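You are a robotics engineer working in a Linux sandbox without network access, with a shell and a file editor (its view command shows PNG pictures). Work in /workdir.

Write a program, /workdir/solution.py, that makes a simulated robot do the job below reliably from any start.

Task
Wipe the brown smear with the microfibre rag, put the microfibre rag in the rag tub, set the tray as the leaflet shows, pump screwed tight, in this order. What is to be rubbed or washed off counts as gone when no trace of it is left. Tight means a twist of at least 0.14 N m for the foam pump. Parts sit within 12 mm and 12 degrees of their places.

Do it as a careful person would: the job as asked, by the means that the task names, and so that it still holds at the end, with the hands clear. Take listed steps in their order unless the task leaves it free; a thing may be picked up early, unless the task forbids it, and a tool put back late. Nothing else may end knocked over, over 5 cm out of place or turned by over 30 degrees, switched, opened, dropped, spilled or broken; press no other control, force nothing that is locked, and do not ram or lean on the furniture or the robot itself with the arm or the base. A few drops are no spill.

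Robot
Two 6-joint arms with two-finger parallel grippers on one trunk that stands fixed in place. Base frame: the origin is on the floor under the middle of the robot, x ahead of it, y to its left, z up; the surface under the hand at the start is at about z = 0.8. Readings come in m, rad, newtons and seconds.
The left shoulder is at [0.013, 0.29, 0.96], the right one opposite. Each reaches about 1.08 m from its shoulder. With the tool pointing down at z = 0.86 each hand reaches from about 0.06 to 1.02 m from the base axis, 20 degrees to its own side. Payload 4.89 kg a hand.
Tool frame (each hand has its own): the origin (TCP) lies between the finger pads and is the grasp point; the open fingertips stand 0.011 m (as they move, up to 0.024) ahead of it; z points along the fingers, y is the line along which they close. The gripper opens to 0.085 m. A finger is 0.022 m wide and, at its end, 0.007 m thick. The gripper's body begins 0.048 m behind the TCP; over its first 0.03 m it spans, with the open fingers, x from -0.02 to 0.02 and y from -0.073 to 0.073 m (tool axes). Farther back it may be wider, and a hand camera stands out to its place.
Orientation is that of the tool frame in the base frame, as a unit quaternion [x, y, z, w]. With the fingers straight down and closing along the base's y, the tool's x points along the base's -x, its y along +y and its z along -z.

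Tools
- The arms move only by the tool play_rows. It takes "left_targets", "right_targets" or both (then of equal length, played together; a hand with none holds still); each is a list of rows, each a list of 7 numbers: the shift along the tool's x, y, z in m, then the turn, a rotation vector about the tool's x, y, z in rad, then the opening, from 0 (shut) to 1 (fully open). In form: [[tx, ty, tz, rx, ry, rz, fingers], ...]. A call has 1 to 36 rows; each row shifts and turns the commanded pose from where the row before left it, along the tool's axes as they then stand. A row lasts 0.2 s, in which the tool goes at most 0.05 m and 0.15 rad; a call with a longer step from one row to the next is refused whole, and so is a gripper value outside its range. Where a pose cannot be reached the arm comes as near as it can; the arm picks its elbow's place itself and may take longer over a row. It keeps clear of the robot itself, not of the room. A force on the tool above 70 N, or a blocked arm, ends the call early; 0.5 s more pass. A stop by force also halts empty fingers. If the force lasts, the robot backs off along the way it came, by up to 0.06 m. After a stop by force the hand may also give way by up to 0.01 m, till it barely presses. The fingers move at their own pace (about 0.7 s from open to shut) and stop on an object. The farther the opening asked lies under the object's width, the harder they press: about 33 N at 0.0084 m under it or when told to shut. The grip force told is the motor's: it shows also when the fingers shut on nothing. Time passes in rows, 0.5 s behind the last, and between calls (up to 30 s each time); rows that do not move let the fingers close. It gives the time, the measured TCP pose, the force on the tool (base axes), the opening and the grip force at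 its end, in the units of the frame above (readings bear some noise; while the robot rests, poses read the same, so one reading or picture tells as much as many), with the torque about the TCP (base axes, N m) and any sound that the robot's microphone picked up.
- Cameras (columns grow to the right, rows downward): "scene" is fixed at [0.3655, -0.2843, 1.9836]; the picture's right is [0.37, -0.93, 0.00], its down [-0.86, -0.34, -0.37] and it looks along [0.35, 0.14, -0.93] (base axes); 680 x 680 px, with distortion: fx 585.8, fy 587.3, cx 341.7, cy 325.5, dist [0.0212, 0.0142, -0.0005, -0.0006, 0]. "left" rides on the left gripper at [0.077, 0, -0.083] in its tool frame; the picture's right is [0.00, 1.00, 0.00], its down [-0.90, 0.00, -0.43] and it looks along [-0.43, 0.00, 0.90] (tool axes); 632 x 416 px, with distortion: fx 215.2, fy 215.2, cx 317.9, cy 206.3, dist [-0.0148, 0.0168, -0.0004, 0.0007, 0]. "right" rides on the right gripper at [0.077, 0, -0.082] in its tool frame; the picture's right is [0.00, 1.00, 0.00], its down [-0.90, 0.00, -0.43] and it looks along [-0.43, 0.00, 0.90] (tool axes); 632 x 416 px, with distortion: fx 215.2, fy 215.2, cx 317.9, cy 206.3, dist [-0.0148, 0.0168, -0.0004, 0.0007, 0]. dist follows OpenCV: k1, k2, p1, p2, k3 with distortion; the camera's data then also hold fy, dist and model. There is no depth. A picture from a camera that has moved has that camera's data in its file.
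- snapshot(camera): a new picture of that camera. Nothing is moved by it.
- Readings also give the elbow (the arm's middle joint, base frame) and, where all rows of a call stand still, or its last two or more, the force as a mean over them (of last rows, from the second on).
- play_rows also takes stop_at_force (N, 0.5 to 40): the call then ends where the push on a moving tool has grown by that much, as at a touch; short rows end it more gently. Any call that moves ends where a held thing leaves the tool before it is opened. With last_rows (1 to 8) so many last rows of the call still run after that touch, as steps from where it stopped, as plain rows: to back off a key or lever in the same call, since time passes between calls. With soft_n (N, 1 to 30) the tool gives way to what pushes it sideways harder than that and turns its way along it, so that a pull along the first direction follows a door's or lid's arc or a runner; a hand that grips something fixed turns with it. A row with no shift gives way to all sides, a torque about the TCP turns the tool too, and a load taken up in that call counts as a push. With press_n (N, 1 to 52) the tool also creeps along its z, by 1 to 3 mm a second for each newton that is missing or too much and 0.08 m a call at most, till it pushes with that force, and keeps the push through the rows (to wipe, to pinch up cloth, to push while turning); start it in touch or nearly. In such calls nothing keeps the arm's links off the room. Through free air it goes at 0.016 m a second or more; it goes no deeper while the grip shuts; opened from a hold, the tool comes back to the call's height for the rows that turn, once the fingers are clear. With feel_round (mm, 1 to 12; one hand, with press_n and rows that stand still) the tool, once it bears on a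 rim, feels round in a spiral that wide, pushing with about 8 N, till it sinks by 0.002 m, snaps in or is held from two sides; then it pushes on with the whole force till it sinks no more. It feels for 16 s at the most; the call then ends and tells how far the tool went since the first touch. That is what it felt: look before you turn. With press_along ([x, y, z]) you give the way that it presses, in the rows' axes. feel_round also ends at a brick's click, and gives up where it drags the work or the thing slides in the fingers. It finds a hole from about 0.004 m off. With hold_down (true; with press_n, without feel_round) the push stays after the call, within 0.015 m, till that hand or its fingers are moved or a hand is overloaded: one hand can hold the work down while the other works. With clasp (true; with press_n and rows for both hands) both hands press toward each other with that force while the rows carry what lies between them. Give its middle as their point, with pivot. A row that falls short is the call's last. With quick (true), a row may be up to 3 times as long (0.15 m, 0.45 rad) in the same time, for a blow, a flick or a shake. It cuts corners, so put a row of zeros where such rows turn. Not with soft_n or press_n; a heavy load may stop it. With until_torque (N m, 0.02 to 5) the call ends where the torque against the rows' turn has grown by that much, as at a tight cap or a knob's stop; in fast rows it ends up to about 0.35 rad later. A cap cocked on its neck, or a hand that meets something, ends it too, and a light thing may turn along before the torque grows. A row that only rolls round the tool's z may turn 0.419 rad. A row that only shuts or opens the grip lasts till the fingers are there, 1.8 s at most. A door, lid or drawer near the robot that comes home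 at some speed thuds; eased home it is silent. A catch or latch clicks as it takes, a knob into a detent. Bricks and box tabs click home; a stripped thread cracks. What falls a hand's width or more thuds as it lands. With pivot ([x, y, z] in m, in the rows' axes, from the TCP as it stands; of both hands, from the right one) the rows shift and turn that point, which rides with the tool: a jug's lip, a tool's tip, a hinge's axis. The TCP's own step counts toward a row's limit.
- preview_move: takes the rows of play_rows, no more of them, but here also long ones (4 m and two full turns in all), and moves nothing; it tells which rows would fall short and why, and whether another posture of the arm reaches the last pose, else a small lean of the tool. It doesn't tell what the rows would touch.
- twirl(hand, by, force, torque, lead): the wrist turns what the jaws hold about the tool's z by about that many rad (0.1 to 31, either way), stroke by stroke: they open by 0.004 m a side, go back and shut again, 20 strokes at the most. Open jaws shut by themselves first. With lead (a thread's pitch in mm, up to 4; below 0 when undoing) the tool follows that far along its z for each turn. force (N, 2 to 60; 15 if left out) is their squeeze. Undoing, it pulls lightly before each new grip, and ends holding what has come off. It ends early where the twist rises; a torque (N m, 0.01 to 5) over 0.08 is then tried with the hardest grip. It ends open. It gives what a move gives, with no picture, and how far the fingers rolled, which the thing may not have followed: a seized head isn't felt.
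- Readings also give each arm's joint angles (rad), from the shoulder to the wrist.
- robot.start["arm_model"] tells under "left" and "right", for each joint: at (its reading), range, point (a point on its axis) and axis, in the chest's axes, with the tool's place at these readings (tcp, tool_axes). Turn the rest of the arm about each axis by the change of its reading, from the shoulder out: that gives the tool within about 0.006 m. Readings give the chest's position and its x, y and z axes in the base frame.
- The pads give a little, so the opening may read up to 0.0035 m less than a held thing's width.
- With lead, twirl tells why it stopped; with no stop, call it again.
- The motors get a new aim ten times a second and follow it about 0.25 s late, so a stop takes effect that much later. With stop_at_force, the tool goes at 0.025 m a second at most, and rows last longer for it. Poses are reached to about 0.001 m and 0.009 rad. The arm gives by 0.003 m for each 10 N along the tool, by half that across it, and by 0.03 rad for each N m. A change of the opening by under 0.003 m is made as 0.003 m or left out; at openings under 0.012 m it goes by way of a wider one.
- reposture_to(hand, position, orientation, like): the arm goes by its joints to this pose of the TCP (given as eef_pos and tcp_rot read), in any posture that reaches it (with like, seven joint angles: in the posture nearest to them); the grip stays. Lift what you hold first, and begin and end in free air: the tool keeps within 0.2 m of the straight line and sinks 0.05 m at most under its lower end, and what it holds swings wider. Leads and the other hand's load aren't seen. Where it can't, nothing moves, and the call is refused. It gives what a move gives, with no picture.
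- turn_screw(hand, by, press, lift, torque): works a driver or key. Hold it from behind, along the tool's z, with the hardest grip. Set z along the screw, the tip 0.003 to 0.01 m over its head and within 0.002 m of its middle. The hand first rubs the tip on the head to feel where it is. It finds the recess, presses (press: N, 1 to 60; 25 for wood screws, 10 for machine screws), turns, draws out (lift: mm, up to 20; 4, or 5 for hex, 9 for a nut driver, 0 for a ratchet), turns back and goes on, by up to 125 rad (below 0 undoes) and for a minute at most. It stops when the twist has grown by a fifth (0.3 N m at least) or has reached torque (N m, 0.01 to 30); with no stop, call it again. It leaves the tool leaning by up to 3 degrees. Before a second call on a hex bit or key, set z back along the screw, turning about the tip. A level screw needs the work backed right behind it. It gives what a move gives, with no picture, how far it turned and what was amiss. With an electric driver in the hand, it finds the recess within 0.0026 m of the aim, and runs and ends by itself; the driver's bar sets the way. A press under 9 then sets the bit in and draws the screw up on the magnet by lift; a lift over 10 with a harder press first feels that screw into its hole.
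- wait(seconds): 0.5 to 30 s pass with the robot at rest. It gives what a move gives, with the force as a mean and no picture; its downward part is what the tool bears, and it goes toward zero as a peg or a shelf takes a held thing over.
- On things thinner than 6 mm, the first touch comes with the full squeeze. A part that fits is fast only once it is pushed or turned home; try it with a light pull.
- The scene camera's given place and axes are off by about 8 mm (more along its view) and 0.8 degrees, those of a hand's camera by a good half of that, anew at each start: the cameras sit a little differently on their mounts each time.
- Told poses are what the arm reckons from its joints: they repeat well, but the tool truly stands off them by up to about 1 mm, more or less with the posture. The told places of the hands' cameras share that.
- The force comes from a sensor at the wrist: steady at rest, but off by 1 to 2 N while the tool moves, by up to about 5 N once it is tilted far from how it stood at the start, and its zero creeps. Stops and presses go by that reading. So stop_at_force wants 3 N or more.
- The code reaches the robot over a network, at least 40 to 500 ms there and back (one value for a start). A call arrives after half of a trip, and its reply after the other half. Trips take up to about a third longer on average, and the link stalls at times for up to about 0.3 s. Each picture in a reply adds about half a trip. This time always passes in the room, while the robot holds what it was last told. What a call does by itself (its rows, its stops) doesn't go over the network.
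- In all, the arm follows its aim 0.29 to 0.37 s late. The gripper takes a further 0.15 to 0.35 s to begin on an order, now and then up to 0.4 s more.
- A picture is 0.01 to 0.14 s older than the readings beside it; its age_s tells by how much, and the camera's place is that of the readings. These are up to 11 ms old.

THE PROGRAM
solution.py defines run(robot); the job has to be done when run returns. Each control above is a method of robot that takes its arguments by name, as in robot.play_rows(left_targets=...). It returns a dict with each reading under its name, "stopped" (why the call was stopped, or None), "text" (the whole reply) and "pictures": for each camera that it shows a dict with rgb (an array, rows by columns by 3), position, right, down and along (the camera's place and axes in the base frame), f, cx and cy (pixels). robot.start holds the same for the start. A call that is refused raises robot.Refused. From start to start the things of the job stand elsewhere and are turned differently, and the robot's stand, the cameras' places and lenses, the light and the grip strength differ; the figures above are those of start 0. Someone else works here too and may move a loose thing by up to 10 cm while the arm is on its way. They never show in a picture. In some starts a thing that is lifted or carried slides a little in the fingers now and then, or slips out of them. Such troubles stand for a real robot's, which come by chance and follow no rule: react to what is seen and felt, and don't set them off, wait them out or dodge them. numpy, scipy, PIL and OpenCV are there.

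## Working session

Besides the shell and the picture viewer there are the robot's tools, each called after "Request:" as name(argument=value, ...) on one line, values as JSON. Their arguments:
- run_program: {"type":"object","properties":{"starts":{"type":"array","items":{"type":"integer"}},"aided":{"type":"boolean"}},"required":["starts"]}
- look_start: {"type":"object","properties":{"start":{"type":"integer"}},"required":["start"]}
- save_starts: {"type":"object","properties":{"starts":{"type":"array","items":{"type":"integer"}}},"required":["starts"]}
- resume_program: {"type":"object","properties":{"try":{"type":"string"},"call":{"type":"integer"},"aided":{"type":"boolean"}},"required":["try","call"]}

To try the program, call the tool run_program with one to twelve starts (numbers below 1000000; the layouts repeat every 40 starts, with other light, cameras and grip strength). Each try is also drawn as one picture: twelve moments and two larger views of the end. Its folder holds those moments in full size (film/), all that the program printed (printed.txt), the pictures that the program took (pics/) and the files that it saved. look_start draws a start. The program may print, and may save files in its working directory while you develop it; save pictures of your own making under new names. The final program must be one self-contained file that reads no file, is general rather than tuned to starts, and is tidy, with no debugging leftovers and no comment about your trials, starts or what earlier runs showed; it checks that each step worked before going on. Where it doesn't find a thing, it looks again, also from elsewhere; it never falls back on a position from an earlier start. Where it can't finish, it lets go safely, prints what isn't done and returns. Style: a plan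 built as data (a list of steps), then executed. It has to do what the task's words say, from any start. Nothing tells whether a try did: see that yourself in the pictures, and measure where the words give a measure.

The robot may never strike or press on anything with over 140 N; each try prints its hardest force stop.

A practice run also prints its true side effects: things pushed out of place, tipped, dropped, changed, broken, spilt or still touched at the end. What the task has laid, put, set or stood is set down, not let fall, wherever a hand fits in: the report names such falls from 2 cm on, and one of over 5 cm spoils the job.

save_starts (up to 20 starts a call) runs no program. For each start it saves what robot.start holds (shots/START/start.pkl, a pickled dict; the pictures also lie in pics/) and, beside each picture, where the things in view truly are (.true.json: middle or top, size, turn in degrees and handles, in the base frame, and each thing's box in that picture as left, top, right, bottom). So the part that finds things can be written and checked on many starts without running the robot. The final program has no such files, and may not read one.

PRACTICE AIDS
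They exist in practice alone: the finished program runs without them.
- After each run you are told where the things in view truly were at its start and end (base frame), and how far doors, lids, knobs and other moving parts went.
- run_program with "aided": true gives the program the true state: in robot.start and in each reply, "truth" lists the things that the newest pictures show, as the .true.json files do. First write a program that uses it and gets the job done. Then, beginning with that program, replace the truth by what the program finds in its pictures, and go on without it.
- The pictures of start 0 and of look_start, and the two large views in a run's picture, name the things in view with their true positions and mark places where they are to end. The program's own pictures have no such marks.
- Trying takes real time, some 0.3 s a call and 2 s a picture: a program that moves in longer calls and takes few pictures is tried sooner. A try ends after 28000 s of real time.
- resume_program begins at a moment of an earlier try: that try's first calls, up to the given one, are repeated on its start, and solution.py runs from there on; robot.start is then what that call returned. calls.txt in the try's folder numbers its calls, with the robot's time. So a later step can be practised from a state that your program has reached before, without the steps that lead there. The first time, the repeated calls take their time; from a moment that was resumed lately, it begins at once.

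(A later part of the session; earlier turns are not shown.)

```bash
cd /workdir && cat src/i_job.py
```

```text
# ------------------------------------------------------------------ the job

KINDS = {"tray": "tray", "leaflet": "leaflet", "tub": "tub", "stand": "stand", "bottle": "bottle",
         "block": "block", "dish": "dish", "soap": "soap", "pump": "pump",
         "orange miniature": "orange", "blue miniature": "blue", "pink miniature": "pink",
         "right glass": "glass", "left glass": "glass", "right cover": "cover", "left cover": "cover"}

# Each part's place: on what, where on it, and how deep within it.
SEATS = {
    "bottle": ("tray", shift(*BOTTLE_MARK, TRAY_FLOOR), 0.0),
    "pump": ("bottle", shift(z=0.021), 0.104),
    "dish": ("tray", shift(z=TRAY_FLOOR), 0.0),
    "soap": ("dish", shift(z=DISH_FLOOR), 0.012),
    "right glass": ("tray", shift(GLASS_MARK[0], -GLASS_MARK[1], TRAY_FLOOR), 0.0),
    "left glass": ("tray", shift(*GLASS_MARK, TRAY_FLOOR), 0.0),
    "right cover": ("right glass", shift(z=0.071), 0.014),
    "left cover": ("left glass", shift(z=0.071), 0.014),
    "block": ("tray", shift(*BLOCK_MARK, TRAY_FLOOR), 0.0),
    "orange miniature": ("block", shift(0, HOLE_PITCH, HOLE_FLOOR), 0.019),
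    "blue miniature": ("block", shift(0, 0, HOLE_FLOOR), 0.019),
    "pink miniature": ("block", shift(0, -HOLE_PITCH, HOLE_FLOOR), 0.019),
}
LOOSE_PARTS = [name for name in SEATS if name != "pump"]

# Views of the whole counter (hand, x, y, yaw, pitch), and of the tray (hand, yaw, pitch).
OVERVIEW = [("left", .45, .25, 0, .07), ("right", .48, -.45, 0, .07), ("right", .89, -.58, 0, .45),
            ("right", .85, -.25, -.17, .42), ("left", .87, .28, .09, .45), ("left", .83, .05, .17, .42)]
TRAY_VIEWS = [("left", 1.22, .15), ("left", -1.4, .32), ("right", -1.22, .15), ("right", 1.4, .32)]

RAG_PAINTS, RAG_OPENING, RAG_ROOM = ("rag", "purple", "leaf"), 0.06, 0.025
PINCH_HEIGHT, RAG_CARRIED = COUNTER + 0.03, COUNTER + 0.17
LANE, WIPING_PUSH = 0.025, 8.0
SCREWING_PUSH, TIGHT, ROLL_RANGE = 10.0, 0.25, 2.8
THREAD_PITCH, THREAD_TURN = 0.004, 3 * np.pi


def raised(points, height):
    points = np.asarray(points)
    return np.concatenate([points, np.full(points.shape[:-1] + (1,), height)], -1)


class Job(Worker):
    """The steps of the job. Each can be tried again after a setback, and ends only when seen to be done."""

    def __init__(self, robot):
        super().__init__(robot, KINDS)
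        self.rag, self.screwed = None, 0.0
        self.dragged = {"tray": np.zeros(3), "tub": np.zeros(3)}

    def survey(self):
        """Calibrate the cameras on the tray, and find the counter's edges, the things, the smear and the rag."""
        scene, tray, views = self.scene, self.scene["tray"], []

        def gaze(hand, tool):
            if len(views) > 1:
                self.make_way_for(hand)
            self.travel(hand, tool)
            views.append(self.arms.view(hand))

        for hand, x, y, yaw, pitch in OVERVIEW:
            self.arms.opening[hand] = FULL_OPENING
            gaze(hand, gazing((x, y, COUNTER), yaw, pitch, 0.43))
        scene.measure_counter(views)
        scene.locate(tray, views)
        if tray.pose is None:
            raise Setback("the tray is not to be seen")
        scene.locate(scene["leaflet"], views)
        for hand, yaw, pitch in TRAY_VIEWS:
            leans = np.linspace(0, 0.6, 7)
            tools = pose(tray.middle) @ spin("y", -leans) @ gazing((0, 0, 0), yaw, pitch, 0.32)
            gaze(hand, tools[np.argmin(2 * leans + strain(hand, tools))])
        close = views[len(OVERVIEW):]
        tray.move_to(calibrate(views, marks_aligned(close, tray.pose)))
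        scene.measure_counter(views[:len(OVERVIEW)])
        for thing in list(scene.things.values())[1:]:
            scene.locate(thing, views)
        scene.locate_smear(views)
        self.rag = scene.patch_of(close, RAG_PAINTS, COUNTER + 0.012, but=[tray])
        if not len(scene.smear) or not len(self.rag):
            raise Setback("the smear or the rag is not to be seen")
        views.clear()
        for thing in scene.things.values():
            if thing.lost:
                self.find(thing)

    def gap_to_smear(self, thing, poses):
        """How near a thing in these poses comes to the smear, seen from above."""
        points = apply(inverse(poses), raised(self.scene.smear[::3], COUNTER + 0.01))
        gaps = np.min([part.distance(points.reshape(-1, 3)) for part in thing.model.solids], axis=0)
        return gaps.reshape(points.shape[:-1]).min(-1)

    def in_the_way(self, things, room):
        return [thing for thing in things if thing.pose is not None and self.gap_to_smear(thing, thing.pose) < room]

    def clear_smear(self):
        """Move aside what stands on the smear, or so near that the rag would sweep it along."""
        scene = self.scene
        parts = [scene[name] for name in SEATS]
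        for _ in range(12):
            if loose := self.in_the_way(parts, RAG_SWEEP):
                thing = max(loose, key=lambda thing: thing.model.height)
                self.bring(thing, self.aside(thing, 2))
                continue
            scene.locate_smear([self.inspect(raised(scene.smear.mean(0), COUNTER))])
            if covering := self.in_the_way([scene[name] for name in self.dragged], 0.012):
                self.dragged[covering[0].name] += self.drag(covering[0], self.way_off_smear(covering[0]))
            elif not self.in_the_way(parts, RAG_SWEEP):
                return
        raise Setback("the smear cannot be got clear")

    def way_off_smear(self, thing):
        """The short pull that takes the tray or the tub farthest from the smear without meeting anything."""
        ways = 0.04 * SPOKES[::5 if thing.name == "tray" else 45] @ thing.pose[:3, :3].T
        moved = pose(ways) @ thing.pose
        shells = apply(moved, thing.model.corners)
        free = self.scene.gaps(shells, 0.0, [thing])[:, 1:].min(-1) > 0.005
        return ways[np.argmax(free + self.gap_to_smear(thing, moved))]

    def see_rag(self, view):
        self.rag = self.scene.patch_of([view], RAG_PAINTS, COUNTER + 0.015, but=[self.scene["tray"], self.scene["tub"]])
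        return len(self.rag) > 300

    def find_rag(self):
        last_seen = [raised(self.rag.mean(0), COUNTER)] if len(self.rag) else []
        for spot in last_seen + [self.scene["tray"].middle] + SWEEP[::-1]:
            if self.see_rag(self.inspect(spot, distance=0.38)):
                return
        raise Setback("the rag is nowhere to be seen")

    def plan_pinch(self):
        """The hand, and the tool's pose, for pinching the rag across its middle and taking it to the tub."""
        middle = self.rag.mean(0)
        along = heading(np.linalg.svd(self.rag - middle, full_matrices=False)[2][0])
        inner = self.rag[np.argsort(norm(self.rag - middle))[[0, 20, 50, 90, 140, 200]]]
        options = []
        for hand in HANDS:
            onward = self.planner.stance(hand, [raised(self.scene["tub"].middle[:2], PINCH_HEIGHT + 0.02)], 0.03)[0]
            for point in raised(inner, PINCH_HEIGHT):
                cost, turn = self.planner.stance(hand, [point], RAG_OPENING, along + ENDS)
                options.append((cost + onward + 20 * norm(point[:2] - middle), hand, pose(point) @ turn))
        cost, hand, tool = min(options, key=lambda option: option[0])
        if np.isinf(cost):
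            raise Setback("the rag is out of reach")
        return hand, tool

    def take_rag(self):
        """Pinch the rag up from wherever it lies."""
        for _ in range(5):
            if self.has_rag:
                return
            if len(self.rag) <= 300:
                self.find_rag()
            hand, tool = self.plan_pinch()
            middle = self.rag.mean(0)
            self.make_way_for(hand)
            self.arms.opening[hand] = RAG_OPENING
            self.travel(hand, shift(z=0.15) @ tool)
            if not self.see_rag(self.look(hand)) or norm(self.rag.mean(0) - middle) > 0.02:
                continue
            self.go(hand, shift(z=0.025) @ tool, pace=0.025)
            self.go(hand, shift(z=-0.025) @ tool, pace=0.004, stop_at_force=TOUCH)
            self.arms.set_fingers(hand, 0.0, rows=9, press_n=5, press_along=(-tool[2, :3]).tolist())
            self.hand, self.has_rag, self.rag = hand, True, self.rag[:1]
            self.go(hand, shift(z=RAG_CARRIED - PINCH_HEIGHT) @ tool, pace=0.025)
        raise Setback("the rag could not be taken")

    def lanes(self, stain):
        """The ends of strokes that cover a stain and keep clear of the things round it."""
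        grid = GRID.reshape(-1, 2)
        grid = grid[norm(grid - stain.mean(0)) < 0.2]
        grid = grid[cdist(grid, stain[::3]).min(1) < 0.02]
        grid = grid[self.scene.gaps(raised(grid, COUNTER + 0.015)[:, None], 0.0)[:, 1:].min(-1) > RAG_ROOM]
        low, high = stain[:, 0].min(), stain[:, 0].max()
        count = int((high - low) / LANE) + 1
        lanes = [grid[np.abs(grid[:, 0] - low - (k + 0.5) / count * (high - low)) < GRID_STEP] for k in range(count)]
        return [lane[[lane[:, 1].argmin(), lane[:, 1].argmax()]] for lane in lanes if len(lane)]

    def rub(self, stain):
        """Press the rag on the counter and go to and fro over a stain, lane by lane and back again."""
        hand, lanes = self.hand, self.lanes(stain)
        if not lanes:
            raise Setback("the rag cannot be brought to what is left of the smear")
        points = np.vstack([stain.mean(0), *(lane[[0, 1, 0]] for lane in lanes + lanes[::-1]), stain.mean(0)])
        cost, turn = self.planner.stance(hand, raised(np.concatenate(lanes), PINCH_HEIGHT), 0.01)
        if np.isinf(cost):
            raise Setback("the smear is out of reach")
        start = pose(raised(points[0], PINCH_HEIGHT)) @ turn
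        self.make_way_for(hand)
        self.travel(hand, shift(z=RAG_CARRIED - PINCH_HEIGHT) @ start)
        self.go(hand, shift(z=0.025) @ start, pace=0.025)
        self.go(hand, shift(z=-0.02) @ start, pace=0.004, stop_at_force=TOUCH)
        strokes = pose(raised(points[1:], self.arms.tool(hand)[2, 3])) @ turn
        stopped = self.go(hand, *strokes, pace=0.02, press_n=WIPING_PUSH, press_along=(-turn[2, :3]).tolist())
        self.go(hand, shift(z=RAG_CARRIED - PINCH_HEIGHT) @ self.arms.tool(hand), pace=0.025)
        if stopped:
            raise Setback(f"the wiping was cut short: {stopped}")

    def hold_over(self, thing):
        """Bring the rag over the middle of the tub or the tray, along its length. Gives the pose for letting go."""
        point = raised(thing.middle[:2], PINCH_HEIGHT + 0.02)
        yaws = heading(thing.pose[:3, 0]) + np.add.outer(ENDS, [-0.3, 0, 0.3]).ravel()
        cost, turn = self.planner.stance(self.hand, [point], 0.05, yaws)
        if np.isinf(cost):
            raise NoWay(f"{thing} is out of reach")
        self.make_way_for(self.hand)
        self.travel(self.hand, pose(raised(point[:2], RAG_CARRIED + 0.01)) @ turn)
        return pose(point) @ turn

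    def traces_left(self):
        """Hold the rag aside, on its own hand's side if that will do, and look for traces with the other hand."""
        scene = self.scene
        for thing in sorted((scene["tub"], scene["tray"]), key=lambda thing: -SIDE[self.hand] * thing.middle[1]):
            with suppress(NoWay):
                self.hold_over(thing)
                return scene.traces(self.inspect(raised(scene.smear.mean(0), COUNTER), pitch=0.3))
        raise Setback("the smear's place cannot be seen")

    def wipe_smear(self):
        """Rub till no trace is to be seen."""
        stain = self.scene.smear
        for _ in range(2):
            self.take_rag()
            self.rub(stain)
            stain = self.traces_left()
            if not len(stain):
                self.scene.smear = stain
                return
        raise Setback("traces of the smear are left")

    def stow_rag(self):
        """Lower the rag into the tub and see that it lies within the rim."""
        tub = self.scene["tub"]
        for _ in range(4):
            self.take_rag()
            tool, aimed = self.hold_over(tub), tub.middle
            if not self.scene.track(tub, self.look(self.hand)):
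                self.find(tub)
            if norm(tub.middle - aimed) > 0.01:
                continue
            self.go(self.hand, shift(z=0.03) @ tool, pace=0.015)
            self.go(self.hand, tool, pace=0.005, stop_at_force=TOUCH)
            self.has_rag = False
            self.arms.set_fingers(self.hand, 0.05)
            self.go(self.hand, shift(z=0.12) @ tool, pace=0.015)
            view = self.inspect(tub.middle, pitch=0.0)
            if self.scene.track(tub, view) and self.see_rag(view):
                offsets = np.abs(apply(inverse(tub.pose), raised(self.rag, COUNTER)))[:, :2]
                if np.mean((offsets < tub.model.corners.max(0)[:2]).all(1)) > 0.9:
                    return
        raise Setback("the rag does not lie in the tub")

    def put_back(self, name):
        """Draw the tray or the tub back if it had to make way for the wiping."""
        for _ in range(3):
            if norm(self.dragged[name]) < 0.02:
                return
            self.dragged[name] += self.drag(self.scene[name], -self.dragged[name])
        raise Setback(f"the {name} is not back in its place")

    def goal_of(self, name):
        support, place, sink = SEATS[name]
        places = place @ spin("z", ANY_SIDE) if name == "pump" else self.scene[name].model.alike(place)
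        return Goal(places, self.scene[support], sink)

    def seat(self, name, goal=None):
        """Bring a part to its place, after what it rests on."""
        thing, goal = self.scene[name], goal or self.goal_of(name)
        if goal.support.name in SEATS and name != "pump":
            self.seat(goal.support.name)
        self.bring(thing, goal)
        if thing.model.symmetry == 2 and (inverse(goal.poses[0]) @ thing.pose)[0, 0] < 0:
            thing.pose = thing.pose @ spin("z", np.pi)

    def stand_bottle(self):
        """Stand the bottle on its mark or, if the hands could not screw the pump on there, nearer on the tray."""
        tray = self.scene["tray"]
        places = shift(BOTTLE_MARK[0] - np.array([0, 0.04, 0.08, 0.12]), 0, TRAY_FLOOR)
        costs = [self.planner.steadying(tray.pose @ place)[0] + 3 * bool(k) + 0.3 * k for k, place in enumerate(places)]
        self.seat("bottle", Goal(places[[np.argmin(costs)]], tray))

    def insert_pump(self):
        """Take a close look at how the pump lies, and at its stand if that is near, and put it in the bottle."""
        pump, stand = self.scene["pump"], self.scene["stand"]
        self.stand_bottle()
        self.screwed, views = 0.0, self.find(pump)
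        if norm(stand.middle - pump.middle) < 0.13:
            self.scene.locate(stand, views)
        self.seat("pump")

    def screw_pump(self):
        """One hand steadies the bottle; the other turns the collar, stroke by stroke, till it is tight."""
        bottle, pump = self.scene["bottle"], self.scene["pump"]
        if bottle.lost:
            self.find(bottle)
        if not self.goal_of("pump").met_by(pump) or not bottle.upright:
            self.insert_pump()
        cost, hand, tool = self.planner.steadying(bottle.pose)
        if np.isinf(cost):
            raise Setback("the two hands cannot get at the bottle")
        driver, aimed = other(hand), bottle.pose
        self.travel(driver, PARKED[driver])
        self.arms.opening[hand] = opening = self.planner.opening(hand, tool, 0.054)
        self.travel(hand, tool @ shift(z=-STAND_OFF))
        if not self.scene.track(bottle, self.look(hand)) or norm((bottle.pose - aimed)[:3, 3]) > 0.008:
            raise Setback("the bottle is not where it was")
        self.close_on(hand, bottle, pose((bottle.pose - aimed)[:3, 3]) @ tool, 0.054, STEADYING.squeeze)
        try:
            self.tighten(driver)
        finally:
            self.withdraw(hand, opening)
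            self.travel(hand, PARKED[hand])

    def collar_grip(self, hand, sense):
        """The grip on the collar, clear of the nozzle, that leaves most room to turn; and that room."""
        bottle, pump = self.scene["bottle"], self.scene["pump"]
        foot = raised(bottle.pose[:2, 3], pump.pose[2, 3])
        tools = pose(foot) @ spin("z", heading(pump.pose[:3, 0]) + ENDS) @ COLLAR_GRIP
        rooms = ROLL_RANGE - sense * Posture(hand, tools).roll
        best = np.argmax(rooms * (rooms < 2 * ROLL_RANGE))
        return tools[best], rooms[best]

    def stroke(self, hand, angle, screwing):
        """Grip the collar, turn it by up to an angle and let go. Gives the turn made and the twist at its end.

        When `screwing`, the hand follows the thread and stops at a good twist. Else it holds the pump clear of it.
        """
        arms, pump = self.arms, self.scene["pump"]
        tool, room = self.collar_grip(hand, np.sign(angle))
        self.travel(hand, tool @ shift(z=-STAND_OFF))
        self.close_on(hand, pump, tool, COLLAR_WIDTH, GRASPS["pump"].squeeze)
        start, idle = arms.tool(hand), arms.torque(hand)[2]
        angle = np.clip(angle, -room, room)
        angles = np.r_[0, 0, 0, np.linspace(0, angle, int(abs(angle) / ROW_TURN) + 2)]
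        if screwing:
            stopped = arms.follow(hand, spin("z", angles) @ shift(z=angles * THREAD_PITCH / (2 * np.pi)),
                                  press_n=SCREWING_PUSH, until_torque=TIGHT)
            for _ in range(12 * bool(stopped)):
                arms.follow(hand, spin("z", np.array([0, 0.02, 0.02, 0.02])))
                if arms.torque(hand)[2] - idle > TIGHT:
                    break
        else:
            lifts = np.r_[0, np.full(len(angles) - 2, -0.007), 0]
            arms.follow(hand, shift(z=lifts) @ spin("z", np.r_[angles[1:], angle]))
        twist = arms.torque(hand)[2] - idle
        turned = Posture(hand, arms.tool(hand)).roll - Posture(hand, start).roll
        pump.move_to(arms.tool(hand) @ inverse(start) @ pump.pose)
        self.withdraw(hand, COLLAR_OPENING)
        return turned, twist

    def aim_nozzle(self, hand):
        """Turn the loose pump so that the thread will leave its nozzle at the front."""
        bottle, pump = self.scene["bottle"], self.scene["pump"]
        for _ in range(4):
            self.travel(hand, self.collar_grip(hand, 1)[0] @ shift(z=-STAND_OFF))
            pump.votes = 0.1 * pump.votes
            if not self.scene.track(pump, self.look(hand)):
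                raise Setback("the pump is not in the bottle")
            amiss = wrap(heading(pump.pose[:3, 0]) - heading(bottle.pose[:3, 0]) - THREAD_TURN)
            if self.screwed or abs(amiss) < 0.045:
                return
            self.stroke(hand, amiss, screwing=False)

    def tighten(self, hand):
        """Screw the pump home. If it binds early, undo it and begin again."""
        self.arms.opening[hand] = COLLAR_OPENING
        self.aim_nozzle(hand)
        for _ in range(10):
            turned, twist = self.stroke(hand, THREAD_TURN, screwing=True)
            self.screwed += turned
            if twist > TIGHT and self.screwed > THREAD_TURN - 1.0:
                print(f"the pump is tight after {self.screwed:.1f} rad, under a twist of {twist:.2f} N m")
                return
            if twist > TIGHT:
                while self.screwed > 0.1:
                    self.screwed += min(self.stroke(hand, -self.screwed, screwing=True)[0], -0.1)
                self.screwed = 0.0
                raise Setback("the pump has bound before it was home")
        raise Setback("the pump does not get tight")

    def check_tray(self):
        """Look at the finished tray from two sides, and mend what is amiss."""
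        for side in (np.pi - 0.9, np.pi + 0.9):
            view = self.inspect(self.scene["tray"].middle, side, 0.45, 0.33)
            for name in ("tray", *SEATS):
                if self.scene.agreement(self.scene[name], view)[1] > 0.4:
                    self.scene.track(self.scene[name], view)
        for name in LOOSE_PARTS:
            self.seat(name)

    def let_go(self):
        """Set down whatever is held, on the free counter or else where it was taken from."""
        if self.held:
            try:
                self.put(self.aside(self.held, 4))
            except Setback:
                if self.held:
                    self.put(Goal(self.origin[None]))

    def park(self):
        self.let_go()
        if self.has_rag:
            self.stow_rag()
        for hand in sorted(HANDS, key=lambda hand: self.arms.tool(hand)[2, 3]):
            self.travel(hand, PARKED[hand])


Step = namedtuple("Step", "purpose action arguments", defaults=[()])
PLAN = [
    Step("find the things", Job.survey),
    Step("clear the smear", Job.clear_smear),
    Step("wipe the smear", Job.wipe_smear),
    Step("put the rag in the tub", Job.stow_rag),
    Step("leave the tub in its place", Job.put_back, ("tub",)),
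    Step("leave the tray in its place", Job.put_back, ("tray",)),
    Step("stand the bottle on the tray", Job.stand_bottle),
    Step("put the pump in the bottle", Job.insert_pump),
    Step("screw the pump tight", Job.screw_pump),
    *(Step(f"put the {name} in its place", Job.seat, (name,)) for name in LOOSE_PARTS),
    Step("check the tray", Job.check_tray),
    Step("clear the hands", Job.park),
]
TRIES = 4


def carry_out(job, step):
    """Try a step till it is done. Says whether it is."""
    for _ in range(TRIES):
        try:
            job.let_go()
            step.action(job, *step.arguments)
            print(f"done: {step.purpose}")
            return True
        except (Setback, job.arms.robot.Refused) as setback:
            print(f"setback ({step.purpose}): {setback}")
    return False


def run(robot):
    job, undone = Job(robot), []
    for step in PLAN:
        if (PLAN[0] in undone and step is not PLAN[-1]) or not carry_out(job, step):
            undone.append(step)
    for step in undone:
        print(f"NOT DONE: {step.purpose}")
```

```bash
cd /workdir && cat src/e_arms.py src/f_scene.py
```

```text
# ------------------------------------------------------------------ arms

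SIDE = {"left": 1.0, "right": -1.0}
UPPER_ARM, FOREARM, WRIST_ASIDE, WRIST_AHEAD, HAND_LENGTH = 0.425, 0.392, 0.134, 0.1, 0.2421
FULL_OPENING, ROLL_LIMIT = 0.085, 3.0
ROW_SHIFT, ROW_TURN, MOST_ROWS = 0.045, 0.14, 36
DOWN = spin("y", np.pi)

# Balls that fill the hand: x, y, z, radius, and the share of a fingertip's place that they add.
FINGER_BALLS = np.array(
    [(x, .004, z, .0045, 1) for x in (-.0068, 0, .0068) for z in (-.0042, -.012, -.02)]
    + [(x * side, y, z, r, share) for side in (-1, 1) for x, y, z, r, share in (
        (.004, .008, -.03, .008, 1), (.004, .016, -.048, .014, 1), (.012, .01, -.058, .009, .5),
        (.004, .041, -.061, .014, .5))]
    + [(0, .027, -.069, .022, 0), (0, .053, -.069, .022, 0)])
BODY_BALLS = np.array([(0, 0, -.069, .022), (.082, 0, -.094, .027), (.05, 0, -.11, .022), (0, 0, -.1, .043),
                       (0, 0, -.145, .043), (0, 0, -.19, .043), (0, 0, -HAND_LENGTH, .058)])
ARM_RADII = np.repeat([0.062, 0.055, 0.055, 0.05], [4, 7, 2, 1])
BALL_RADII = np.concatenate([FINGER_BALLS[:, 3], FINGER_BALLS[:, 3], BODY_BALLS[:, 3], ARM_RADII])
IN_OWN_PICTURE = slice(2 * len(FINGER_BALLS) + 1)


def other(hand):
    return HANDS[1 - HANDS.index(hand)]


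def fingertip(width):
    """How far ahead of the TCP the fingers end at this opening."""
    return np.sqrt(0.0575 ** 2 - (width / 2 - 0.0057) ** 2) - 0.033


def hand_balls(width):
    """The centres of the hand's balls in the tool's frame."""
    tip = np.stack(np.broadcast_arrays(0.0, width / 2, fingertip(width)), -1)
    finger = FINGER_BALLS[:, :3] + FINGER_BALLS[:, 4:] * tip[..., None, :]
    body = np.broadcast_to(BODY_BALLS[:, :3], finger.shape[:-2] + (len(BODY_BALLS), 3))
    return np.concatenate([finger, finger * [1, -1, 1], body], -2)


class Posture:
    """How an arm stands, elbow up, for each of a batch of tool poses.

    `ease` is below 0 where the arm cannot take the pose, and 1 where it is far from all limits.
    """

    def __init__(self, hand, tools):
        self.side, self.tools = SIDE[hand], tools
        self.shoulder = np.array([0.06, 0.42 * self.side, 0.96])
        self.wrist = tools[..., :3, 3] - HAND_LENGTH * tools[..., :3, 2]
        flat = norm((self.wrist - self.shoulder)[..., :2]).clip(0.15)
        pan = heading(self.wrist - self.shoulder) + self.side * np.arcsin(WRIST_ASIDE / flat)
        self.ahead = np.stack([np.cos(pan), np.sin(pan), 0 * pan], -1)
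        self.aside = np.cross(UP, self.ahead)
        sideways = np.einsum("...i,...ij->...j", self.aside, tools[..., :3, :3])
        self.pitch = np.arctan2(-np.sum(self.ahead * tools[..., :3, 2], -1), -tools[..., 2, 2])
        self.roll = np.arctan2(sideways[..., 0], sideways[..., 1])
        self.out = np.sqrt(flat ** 2 - WRIST_ASIDE ** 2) - WRIST_AHEAD * np.cos(self.pitch)
        self.rise = self.wrist[..., 2] - self.shoulder[2] + WRIST_AHEAD * np.sin(self.pitch)
        self.span = np.hypot(self.out, self.rise)
        self.ease = np.minimum.reduce([
            (0.811 - self.span) / 0.03, (flat - 0.25) / 0.05, (ROLL_LIMIT - np.abs(self.roll)) / 0.3,
            (0.95 - np.abs(sideways[..., 2])) / 0.1, (1.5 - np.abs(self.pitch)) / 0.2,
            (1.4 - np.abs(pan)) / 0.2, (self.wrist[..., 0] - 0.22) / 0.05]).clip(max=1)

    def balls(self, width):
        """The centres of the balls that fill the hand and the arm."""
        cosine = (self.span ** 2 + UPPER_ARM ** 2 - FOREARM ** 2) / (2 * UPPER_ARM * self.span)
        slope = (np.arctan2(self.rise, self.out) + np.arccos(cosine.clip(-1, 1)))[..., None]
        elbow = self.shoulder + UPPER_ARM * (np.cos(slope) * self.ahead + np.sin(slope) * UP)
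        end = self.shoulder + self.out[..., None] * self.ahead + self.rise[..., None] * UP
        inward = -self.side * WRIST_ASIDE * self.aside
        arm = ([self.shoulder + inward + (elbow - self.shoulder) * k / 4 for k in range(1, 5)]
               + [elbow + (end - elbow) * k / 6 for k in range(7)]
               + [end + inward / 2, end + inward, (end + inward + self.wrist) / 2])
        return np.concatenate([apply(self.tools, hand_balls(width)), np.stack(arm, -2)], -2)


def paced(way, pace=ROW_SHIFT):
    """Poses along a way, one row apart, from its first to its last."""
    cost = np.r_[0, np.cumsum(np.maximum(norm(np.diff(way[:, :3, 3], axis=0)) / pace,
                                         norm(turn_of(inverse(way[:-1]) @ way[1:])) / ROW_TURN) + 1e-6)]
    places = np.interp(np.linspace(0, cost[-1], int(cost[-1]) + 2), cost, np.arange(len(way)))
    legs = places.astype(int).clip(max=len(way) - 2)
    return np.array([between(way[k], way[k + 1], [place - k])[0] for k, place in zip(legs, places)])


class Arms:
    """The robot's controls, in terms of poses, with its latest readings."""

    def __init__(self, robot):
        self.robot, self.readings = robot, dict(robot.start)
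        self.opening = {hand: min(self.width(hand), FULL_OPENING) for hand in HANDS}
        self.cameras = {}

    def tool(self, hand):
        return pose(self.readings[hand + "_eef_pos"], Rotation.from_quat(self.readings[hand + "_tcp_rot"]).as_rotvec())

    def width(self, hand):
        return self.readings[hand + "_width"]

    def grips(self, hand):
        """Whether something keeps the fingers from the opening that they were asked for."""
        return self.width(hand) > self.opening[hand] + 0.0015

    def torque(self, hand):
        return np.array(self.readings[hand + "_ft_torque"])

    def balls(self, hand):
        return Posture(hand, self.tool(hand)).balls(np.clip(self.width(hand), 0, FULL_OPENING))

    def follow(self, hand, poses, **options):
        """Play the rows that lead from each pose to the next. Gives why they were stopped, or None."""
        steps = inverse(poses[:-1]) @ poses[1:]
        rows = np.c_[steps[:, :3, 3], turn_of(steps), np.full(len(steps), self.opening[hand] / FULL_OPENING)]
        for k in range(0, len(rows), MOST_ROWS):
            self.readings.update(self.robot.play_rows(**{hand + "_targets": rows[k:k + MOST_ROWS].tolist()}, **options))
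            if self.readings["stopped"]:
                return self.readings["stopped"]
        return None

    def go(self, hand, *targets, pace=ROW_SHIFT, **options):
        """Move in straight lines through the target poses."""
        ends = [self.tool(hand), *targets]
        legs = [paced(np.array(pair), pace)[1:] for pair in zip(ends, targets)]
        return self.follow(hand, np.concatenate([ends[:1], *legs]), **options)

    def set_fingers(self, hand, width, rows=1, **options):
        self.opening[hand] = float(np.clip(width, 0.0, FULL_OPENING))
        return self.follow(hand, np.array([np.eye(4)] * (rows + 1)), **options)

    def view(self, hand):
        """Take a picture, in which what the robot hides counts as unseen."""
        self.readings.update(self.robot.snapshot(camera=hand))
        picture, tool = self.readings["pictures"][hand], self.tool(hand)
        if hand not in self.cameras:
            self.cameras[hand] = Camera(picture, tool)
        return View(self.cameras[hand], picture, tool, np.vstack([
            np.c_[self.balls(hand), BALL_RADII][IN_OWN_PICTURE],
            np.c_[self.balls(other(hand)), BALL_RADII + 0.005]]))


# ------------------------------------------------------------------ the scene

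FAR, RAG_SWEEP = 0.04, 0.08
DOUBTFUL, CONVINCING, SMEAR_FITS = 0.0, 0.3, 0.45
HEAD = 0.152 * UP
SLIDING, WIDE_REACHES = freedom([0.008, 0.008, 0], [0, 0, 0.18]), (10, 7, 5, 3, 2, 2)
GRID_STEP = 0.003
GRID = np.stack([*np.meshgrid(np.arange(0.15, 1.4, GRID_STEP), np.arange(-1.05, 0.85, GRID_STEP), indexing="ij")], -1)


class Thing:
    """A thing of the job: where it is believed to be, and what is known of its label.

    It is `lost` when a picture has shown that it is no longer there.
    """

    def __init__(self, name, kind):
        self.name, self.kind, self.model = name, kind, MODELS[kind]
        self.pose, self.lost = None, True
        self.riders = []
        self.reaches = WIDE_REACHES if self.model.reach > 0.1 else (5, 3, 2, 2)
        self.votes = np.zeros(len(ROUND))

    def __str__(self):
        return "the " + self.name

    @property
    def middle(self):
        return self.model.middle(self.pose)

    @property
    def upright(self):
        return lean(self.pose) < 0.35

    @property
    def rests(self):
        """The ways in which it may be set down: upright if it is, or else in any way that it can lie."""
        return self.model.rests[1:] if self.kind == "pump" else self.model.rests[:1 if self.upright else None]

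    def move_to(self, where):
        """Believe the thing, with all that rides on it, to have been moved to a new pose."""
        for rider in self.riders:
            rider.move_to(where @ inverse(self.pose) @ rider.pose)
        self.pose, self.lost = where, False

    def play(self, views=1):
        """The motions by which the believed pose may be wrong.

        Things slide and turn where they rest. A cover may sit cocked on its glass.
        The pump may lie anyhow, but that takes two views to tell.
        """
        if self.kind == "cover" and self.pose[2, 3] > COUNTER + 0.04:
            return freedom(0.003, [0.15, 0.15, 0])
        if self.kind == "pump" and views > 1:
            return freedom(0.004, [0.1, 0.1, 0], self.pose[:3, :3])
        turns = self.model.symmetry > 1 or self.model.reach > 0.1 or not self.upright
        return freedom([0.004, 0.004, 0], [0, 0, turns * min(0.15, 0.006 / self.model.reach)])

    def find_front(self, evidence):
        """Add what the views show of the label or nozzle to what was seen before, and turn the pose to it."""
        if not self.model.label and self.kind != "pump":
            return
        for entry in evidence:
            votes = (label_votes if self.model.label else nozzle_votes)(entry, self.pose)
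            self.votes = self.votes + votes * (0.2 / norm(entry.view.eye - self.middle)) ** 2
        turn = front_of(self.votes)[0] - np.pi
        self.pose, self.votes = self.pose @ spin("z", turn), np.roll(self.votes, -round(turn / ROUND[1]))


class Scene:
    """All that is known of the counter and the things on it."""

    def __init__(self, kinds):
        self.things = {name: Thing(name, kind) for name, kind in kinds.items()}
        self.low, self.high = np.array([0.2, -1.0]), np.array([1.2, 0.8])
        self.smear = np.zeros((0, 2))

    def __getitem__(self, name):
        return self.things[name]

    def known(self, but=()):
        return [thing for thing in self.things.values() if thing.pose is not None and thing not in but]

    def on_counter(self, points, inset=0.0):
        x, y, low, high = points[..., 0], points[..., 1], self.low + inset, self.high - inset
        return (x > low[0]) & (x < high[0]) & (y > low[1]) & (y < high[1])

    def solids(self, but=()):
        return [(part, thing.pose) for thing in self.known(but) for part in thing.model.solids]

    def gaps(self, centres, radii, but=()):
        """For each set of balls, how far it stays from the counter, the walls and each thing."""
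        found = [centres[..., 2] - COUNTER, self.high[0] - centres[..., 0], self.high[1] - centres[..., 1]]
        found = [(gap - radii).min(-1) for gap in found]
        for thing in self.known(but):
            gap = np.broadcast_to(radii + FAR, centres.shape[:-1]).copy()
            near = norm(centres - thing.middle) < thing.model.reach + gap
            local = apply(inverse(thing.pose), centres[near])
            gap[near] = np.min([part.distance(local) for part in thing.model.solids], axis=0)
            found.append((gap - radii).min(-1))
        return np.stack(found, -1).clip(max=FAR)

    def plan_view(self, views, picture, level=COUNTER, but=None):
        """The mean over the views of `picture(view)` at the grid's points, where it is seen."""
        points = np.concatenate([GRID, np.full(GRID.shape[:2] + (1,), level)], -1)
        screens = [] if but is None else self.solids(but)
        total, weight = 0.0, 1e-3
        for view in views:
            pixels = view.project(points)
            seen = sampled((~(view.unseen | covered(view, screens, 3))).astype(np.float32), pixels) > 0.99
            seen = seen / norm(points - view.eye) ** 3
            total, weight = total + seen * sampled(picture(view), pixels), weight + seen
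        return total / weight, weight > 0.1

    def patch_of(self, views, paints, level, but):
        """The grid's points in the largest patch that has these paints."""
        chance = self.plan_view(views, lambda view: view.chance(paints), level, but)[0]
        inside = (chance > 0.4) & self.on_counter(GRID, 0.02)
        inside = cv2.morphologyEx(inside.astype(np.uint8), cv2.MORPH_OPEN, np.ones((3, 3)))
        count, patches = cv2.connectedComponents(cv2.dilate(inside, np.ones((5, 5))))
        sizes = np.bincount(patches[inside > 0], minlength=count + 1)
        return GRID[(patches == sizes.argmax()) & (inside > 0)]

    def locate_smear(self, views):
        """Lay the smear's outline where the counter is darker within it than round it. Gives how well it fits."""
        dark, seen = self.plan_view(views, lambda view: view.shade.clip(0, 0.4) * view.chance(GROUND), but=())
        corners = (SMEAR_OUTLINE[:, ::-1] / GRID_STEP + 40.5).astype(np.int32)
        shape = cv2.fillConvexPoly(np.zeros((81, 81), np.float32), corners, 1)
        rim = cv2.dilate(shape, np.ones((13, 13))) - shape
        darker = (dark / 0.2 - 1) * (seen & self.on_counter(GRID, 0.04))
        fit = cv2.filter2D(darker, -1, shape / shape.sum() - rim / rim.sum())
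        centre = GRID.reshape(-1, 2)[fit.argmax()]
        if fit.max() > SMEAR_FITS:
            self.smear = centre + (np.argwhere(shape) - 40) * GRID_STEP
        return fit.max()

    def traces(self, view):
        """The points on and round the smear's place that look darker than the counter next to them."""
        shade = view.shade.clip(0)
        spots = cv2.morphologyEx(shade, cv2.MORPH_TOPHAT, np.ones((35, 35))) > 0.11
        spots &= ~(view.unseen | covered(view, self.solids(), 5))
        spots = cv2.morphologyEx(spots.astype(np.uint8), cv2.MORPH_OPEN, np.ones((2, 3)))
        points = view.on_level(view.camera.pixels[spots > 0], COUNTER)[:, :2]
        return points[cdist(points, self.smear[::3]).min(1) < 0.008]

    def measure_counter(self, views):
        """Find the counter's four edges; walls stand at the far one and the left one."""
        rises = np.zeros((2,) + GRID.shape[:2])
        for view in views:
            light, seen = self.plan_view([view], lambda view: view.light)
            seen = cv2.erode(seen.astype(np.uint8), np.ones((5, 5)))
            rises += seen * np.clip(np.gradient(blurred(light, 1.0)), -0.04, 0.04)
        for axis, places, splits in ((0, GRID[:, 0, 0], (0.5, 1.0)), (1, GRID[0, :, 1], (-0.6, 0.45))):
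            rise = rises[axis].sum(1 - axis)
            self.low[axis] = places[np.argmax(rise * (places < splits[0]))]
            self.high[axis] = places[np.argmin(rise * (places > splits[1]))]

    def agreement(self, thing, view):
        """How well a view from near and above bears out the believed pose, and how much of the thing it would show."""
        pixel, sight = view.project(thing.middle), view.eye - thing.middle
        if norm(sight) > min(0.5, 2 * sight[2]) or np.any((pixel < 0) | (pixel > view.camera.shape[::-1])):
            return 0.0, 0.0
        return np.ravel(scores(self.evidence(thing, [view], thing.pose), thing.pose[None]))

    def review(self, view, but=()):
        """Check the things of the job against a new view, and follow those that were moved."""
        for thing in self.known([*but, self["stand"], self["leaflet"]]):
            score, sight = self.agreement(thing, view)
            if sight > 0.6 and (thing.lost or score < DOUBTFUL
                                and backing(self.evidence(thing, [view], thing.pose), thing.pose) < UNBACKED):
                self.track(thing, view)

    def locate(self, thing, views, tumbled=False):
        """Search the views for a thing, also where it was, and say whether it is found."""
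        where, score = self.search(thing, views, tumbled=tumbled)
        hinted = bool(score > CONVINCING / 2)
        starts = [where] * hinted + [thing.pose] * (thing.pose is not None)
        if starts:
            thing.move_to(starts[0])
            evidence = self.evidence(thing, views, thing.pose)
            where, backed = best_fit(evidence, starts, thing.play(len(views)), thing.reaches)
            found = score > CONVINCING or backed > (UNBACKED if hinted else WELL_BACKED)
            thing.move_to(where if found else starts[-1])
            thing.lost, thing.votes = not found, np.zeros(len(ROUND))
            thing.find_front(evidence)
        return not thing.lost

    def rivals(self, thing):
        """The things that may hide a thing or take up its place. The pump may lie across flat ones."""
        return [rival for rival in self.known([thing, self["tray"]])
                if not rival.lost and (thing.kind != "pump" or rival.middle[2] > COUNTER + 0.02)]

    def evidence(self, thing, views, where=None):
        """The views' evidence of a thing, less what other things would hide of it in a pose, or else anywhere."""
        def hides(part, place, eye):
            return where is None or (norm((place @ part.middle)[:3, 3] - eye) < norm(thing.model.middle(where) - eye)
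                                     and apply(place, part.corners)[:, 2].max() > thing.model.middle(where)[2])

        parts = [(part, rival.pose) for rival in self.rivals(thing) for part in rival.model.solids]
        found = []
        for view in views:
            masked = covered(view, [entry for entry in parts if hides(*entry, view.eye)])
            if thing.kind in ("pump", "bottle"):
                masked &= view.chance([thing.model.key]) < 0.5
            if where is None:
                masked |= ~self.on_counter(view.on_level(view.camera.pixels, COUNTER))
            found.append(Evidence(view, thing.model, masked, 0.3 * (where is None)))
        return found

    def plausible(self, thing, poses):
        """Whether the thing would be on the counter in these poses, and not inside another."""
        middles = thing.model.middle(poses)
        if thing.name == "leaflet":
            return self.on_counter(middles) & (poses[:, 0, 0] > 0.85) & (poses[:, 0, 3] > self["tray"].middle[0])
        harmless = self.known(self.rivals(thing))
        return self.on_counter(middles) & (self.gaps(middles[:, None], 0.005, harmless).min(-1) > 0)

    def search(self, thing, views, within=np.inf, tumbled=False):
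        """Look for a thing in the views, within a distance of where it was. Gives its pose and score."""
        model, evidence = thing.model, self.evidence(thing, views)
        tumbled |= thing.name == "pump"

        def allowed(poses):
            near = thing.pose is None or norm((model.middle(poses) - thing.middle)[:, :2]) < within
            return self.plausible(thing, poses) & near

        rests = model.rests if tumbled else model.rests[:1]
        poses = np.concatenate([proposals(entry, rests, COUNTER, 3000 // len(views)) for entry in evidence])
        poses = poses[allowed(poses)]
        if not len(poses):
            return None, -1.0
        size = 0.004 + 0.08 * model.reach
        where = climb(evidence, poses[::1 + len(poses) // 800], freedom([size, size, 0], [0, 0, 0.3]), allowed)
        tray = self["tray"]
        if thing is not tray and norm((model.middle(where) - tray.middle)[:2]) < 0.14:
            where = shift(z=TRAY_FLOOR) @ where
        if thing.name == "stand":
            where = best_fit(evidence, where @ spin("z", ROUND[:90:9]), SLIDING, WIDE_REACHES)[0]
        elif thing is tray:
            where = marks_aligned(views, where)
        elif thing.name != "pump" and lean(where) > 0.35:
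            turned = nudged(where, [0, 0, 0, 0, 0, np.pi], model.centre)
            starts = [start @ shift(z=0.012 * k) for k in (0, -1, 1, -2, 2) for start in (where, turned)]
            where = best_fit(self.evidence(thing, views, where), starts, SLIDING, WIDE_REACHES)[0]
        elif thing.name == "pump" and len(views) > 1:
            head = where[:3, :3] @ HEAD + where[:3, 3]
            heads = head + np.multiply.outer(np.linspace(-0.03, 0.1, 14), views[-1].eye - head)[:, None]
            turns = Rotation.random(150, rng=RANDOM).as_rotvec()
            poses = np.concatenate([[where], (pose(heads, turns) @ pose(-HEAD)).reshape(-1, 4, 4)])
            where = climb(evidence, poses, freedom(0.005, 0.2), lambda p: model.lowest(p) > COUNTER - 0.004, 9)
        return where, scores(evidence, where[None])[0][0]

    def track(self, thing, view, glimpse=0.0):
        """Follow a thing that should be about where it was, and say whether it is still known.

        A view that would show less of it than the share `glimpse` is not enough to give it up.
        """
        evidence, start = self.evidence(thing, [view], thing.pose), thing.pose
        sight = scores(evidence, start[None])[1][0]
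        if sight < 0.15 or (thing.lost and thing.kind == "pump"):
            return not thing.lost

        def starts():
            yield start
            yield climb(evidence, start[None].repeat(6, 0), 2 * thing.play())
            where, score = self.search(thing, [view], within=0.14)
            if score > CONVINCING:
                yield where

        where, backed = best_fit(evidence, starts(), thing.play(), thing.reaches, 0.2 * (not thing.lost))
        moved = norm(thing.model.middle(where) - thing.middle)
        if backed < (WELL_BACKED if thing.lost or moved > 0.012 else UNBACKED):
            thing.lost = thing.lost or sight > glimpse
            return not thing.lost
        if moved > 0.012:
            print(f"{thing} is {moved:.3f} m from where it was")
            thing.move_to(where)
            thing.votes = np.zeros(len(ROUND))
        thing.pose, thing.lost = where, moved > 0.012 and thing.kind == "pump"
        thing.find_front(evidence)
        return not thing.lost

    def track_in_hand(self, thing, views):
        """Measure how a held thing sits. It is only taken to have slid or turned where that fits clearly better.

        The first view is that of the hand which holds it.
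        """
        evidence, tool, reaches = [Evidence(view, thing.model) for view in views], views[0].tool, (6, 4, 3, 2)
        where, backed = best_fit(evidence, [thing.pose], freedom([0.0015, 0.0015, 0], 0), reaches)
        slides = RANDOM.normal(size=(24, 6)) @ freedom([0.006, 0, 0.006], [0, 0.15, 0], tool[:3, :3]).T
        slides *= np.linspace(0, 1.5, len(slides))[:, None]
        starts = nudged(thing.pose, slides, apply(inverse(thing.pose), tool[None, :3, 3])[0])
        askew = 0.005 if len(views) == 1 else 0.02
        play = freedom([0.002, 0.0006, 0.002], [askew, 0.03, askew], tool[:3, :3])
        slid, better = best_fit(evidence, starts, play, reaches, 0.2)
        if max(backed, better) > UNBACKED:
            thing.move_to(slid if better > backed + 0.07 * (thing.kind != "pump") else where)
            thing.find_front(evidence)
```

```bash
cd /workdir && cat lg.py | head -120; grep -n "no free way" -B6 -A3 runs/028_start1046/printed.txt | head -60
```

```text
"""log tools: R=Run('015_start0'); R.view(n); R.scene(state); R.report(); R.show([...])"""
import dev,pickle,sys,glob,os,cv2,numpy as np,types
from util import grid,save
C=dev.core()
def rgb(v): return np.clip(v.colour**.7*170,0,255).astype(np.uint8)
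class Run:
    def __init__(s,name):
        s.name=name; s.d=pickle.load(open(f'/workdir/runs/{name}/log.pkl','rb')); s.log={l['n']:l for l in s.d['log']}; s.ev=s.d['ev']; s.cams={}
    def reply(s,n):
        o={}
        for k in sorted(s.log):
            if k<=n: o.update(s.log[k]['reply'])
        return o
    def pic(s,n):
        l=s.log[n]; h=l['kw']['camera']; ns=[k for k in sorted(s.log) if s.log[k]['name']=='snapshot']
        if n<min(e['n'] for e in s.ev): return Run(s.d['resume'][0]).pic(n)
        f=sorted(glob.glob(f'/workdir/runs/{s.name}/pics/*.png'),key=lambda f:int(os.path.basename(f).split('_')[0]))[ns.index(n)-len(ns)]; assert h in f
        return h,dict(l['cam'][h],rgb=cv2.imread(f)[...,::-1].copy())
    def view(s,n):
        h,p=s.pic(n); r=types.SimpleNamespace(start=s.reply(n),snapshot=lambda camera:dict(pictures={camera:p})); A=C.Arms(r)
        c=A.cameras[h]=s.cams.get(h) or C.Camera(p,A.tool(h)); s.cams[h]=c; vars(c).update(s.d['end']['cams'][h]); v=A.view(h); v.n=n; v.hand=h; return v
    def scene(s,st):
        sc=C.Scene(C.KINDS)
        for k,d in st['things'].items():
            t=sc[k]; t.pose,t.lost,t.votes,t.riders=d['pose'],d['lost'],d['votes'],[sc[r] for r in d['riders']]
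        sc.low,sc.high,sc.smear=st['low'],st['high'],st['smear']; return sc
    def state(s,n):
        """beliefs after all that followed call n"""
        e=[e for e in s.ev if e['n']>n]; return e[0]['state'] if e else s.d['end']
    def at(s,n): return [e for e in s.ev if e['n']==n and e['what']=='view'][0]['state']
    def truth(s,n,kind,near):
        ts=[dev.true_pose(C,t) for t in s.reply(n).get('truth') or [] if dev.KIND.get(t['name'])==kind]
        m=C.MODELS[kind]; return min(ts,key=lambda T:C.norm(m.middle(T)-m.middle(near))) if ts else None
    def err(s,n,name,W):
        k=C.KINDS[name]; m=C.MODELS[k]; T=s.truth(n,k,W)
        if T is None: return '?'
        d=(m.middle(W)-m.middle(T))*1000; return f"{d[0]:.1f},{d[1]:.1f},{d[2]:.1f} {np.degrees(m.error(W,T)[1]):.0f}d"+(f" lean{np.degrees(C.lean(W)):.0f}/{np.degrees(C.lean(T)):.0f}" if max(C.lean(W),C.lean(T))>.02 else '')
    def report(s,a=24,b=9999,only=None):
        for e in s.ev:
            if a<=e['n']<=b and e['what']!='view' and (not only or any(o in e['thing'] for o in only)):
                W0=e['state']['things'][e['thing']]['pose']; W=e['after']
                print(e['n'],e['what'][-4:],e['thing'][:9],'|',s.err(e['n'],e['thing'],W0) if W0 is not None else '','->',s.err(e['n'],e['thing'],W) if W is not None else None,'' if e['out'] or e['what']=='track_in_hand' else 'LOST')
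    def draw(s,n,cls=False,before=False,k=1,names=None,crop=(0,340,66,566)):
        v=s.view(n); sc=s.scene(s.at(n) if before else s.state(n)); im=cv2.resize(dev.classmap(v) if cls else rgb(v),None,fx=k,fy=k,interpolation=cv2.INTER_CUBIC)
        for t in sc.known():
            if names is not None and t.name not in names or ((t.middle-v.eye)@v.pose[:3,2]<.03): continue
            for part,pts,_ in C.outline(v,t.model,t.pose):
                for a in (v.project(C.apply(t.pose,pts))+.5)*k-.5:
                    if 0<=a[0]<im.shape[1] and 0<=a[1]<im.shape[0]: im[int(a[1]+.5)-(k>1):int(a[1]+.5)+1,int(a[0]+.5)-(k>1):int(a[0]+.5)+1]=(255,0,255) if t.lost else (255,0,0)
        im=np.ascontiguousarray(im[int(crop[0]*k):int(crop[1]*k),int(crop[2]*k):int(crop[3]*k)]); cv2.putText(im,f'{s.name[9:]}:{n}',(4,16),0,.55,(255,255,0),2); return im
    def calls(s,a,b):
        for n in range(a,b+1):
            if n not in s.log: continue
            l=s.log[n]; r=l['reply']; kw=l['kw']; h=kw.get('camera') or ('left' if 'left_targets' in kw else 'right')
            if l['name']=='snapshot': print(n,'snap',h); continue
            print(n,h[0],len(kw[h+'_targets']),'op%.4f'%(kw[h+'_targets'][-1][6]*.085),*[k[:7] for k in kw if 'targets' not in k],r[h+'_eef_pos'],'w',r[h+'_width'],'g',r[h+'_grasp_force'],'F',r[h+'_contact_force'],(r['stopped'] or '')[:70])
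    def fits(s,e,k=1.5,crop=(120,400,170,460)):
        """picture of a track event with its result"""
        n=max(m for m in s.log if m<=e['n'] and s.log[m]['name']=='snapshot'); v=s.view(n); im=cv2.resize(rgb(v),None,fx=k,fy=k,interpolation=cv2.INTER_CUBIC)
        for W,c in ((e['state']['things'][e['thing']]['pose'],(0,0,255)),(e['after'],(255,0,0))):
            if W is None: continue
            for part,pts,_ in C.outline(v,C.MODELS[C.KINDS[e['thing']]],W):
                for a in (v.project(C.apply(W,pts))+.5)*k-.5:
                    if 0<=a[0]<im.shape[1] and 0<=a[1]<im.shape[0]: im[int(a[1]+.5)-1:int(a[1]+.5)+1,int(a[0]+.5)-1:int(a[0]+.5)+1]=c
        im=np.ascontiguousarray(im[int(crop[0]*k):int(crop[1]*k),int(crop[2]*k):int(crop[3]*k)]); cv2.putText(im,f'{s.name[9:]}:{n}',(4,16),0,.55,(255,255,0),2); return im
```

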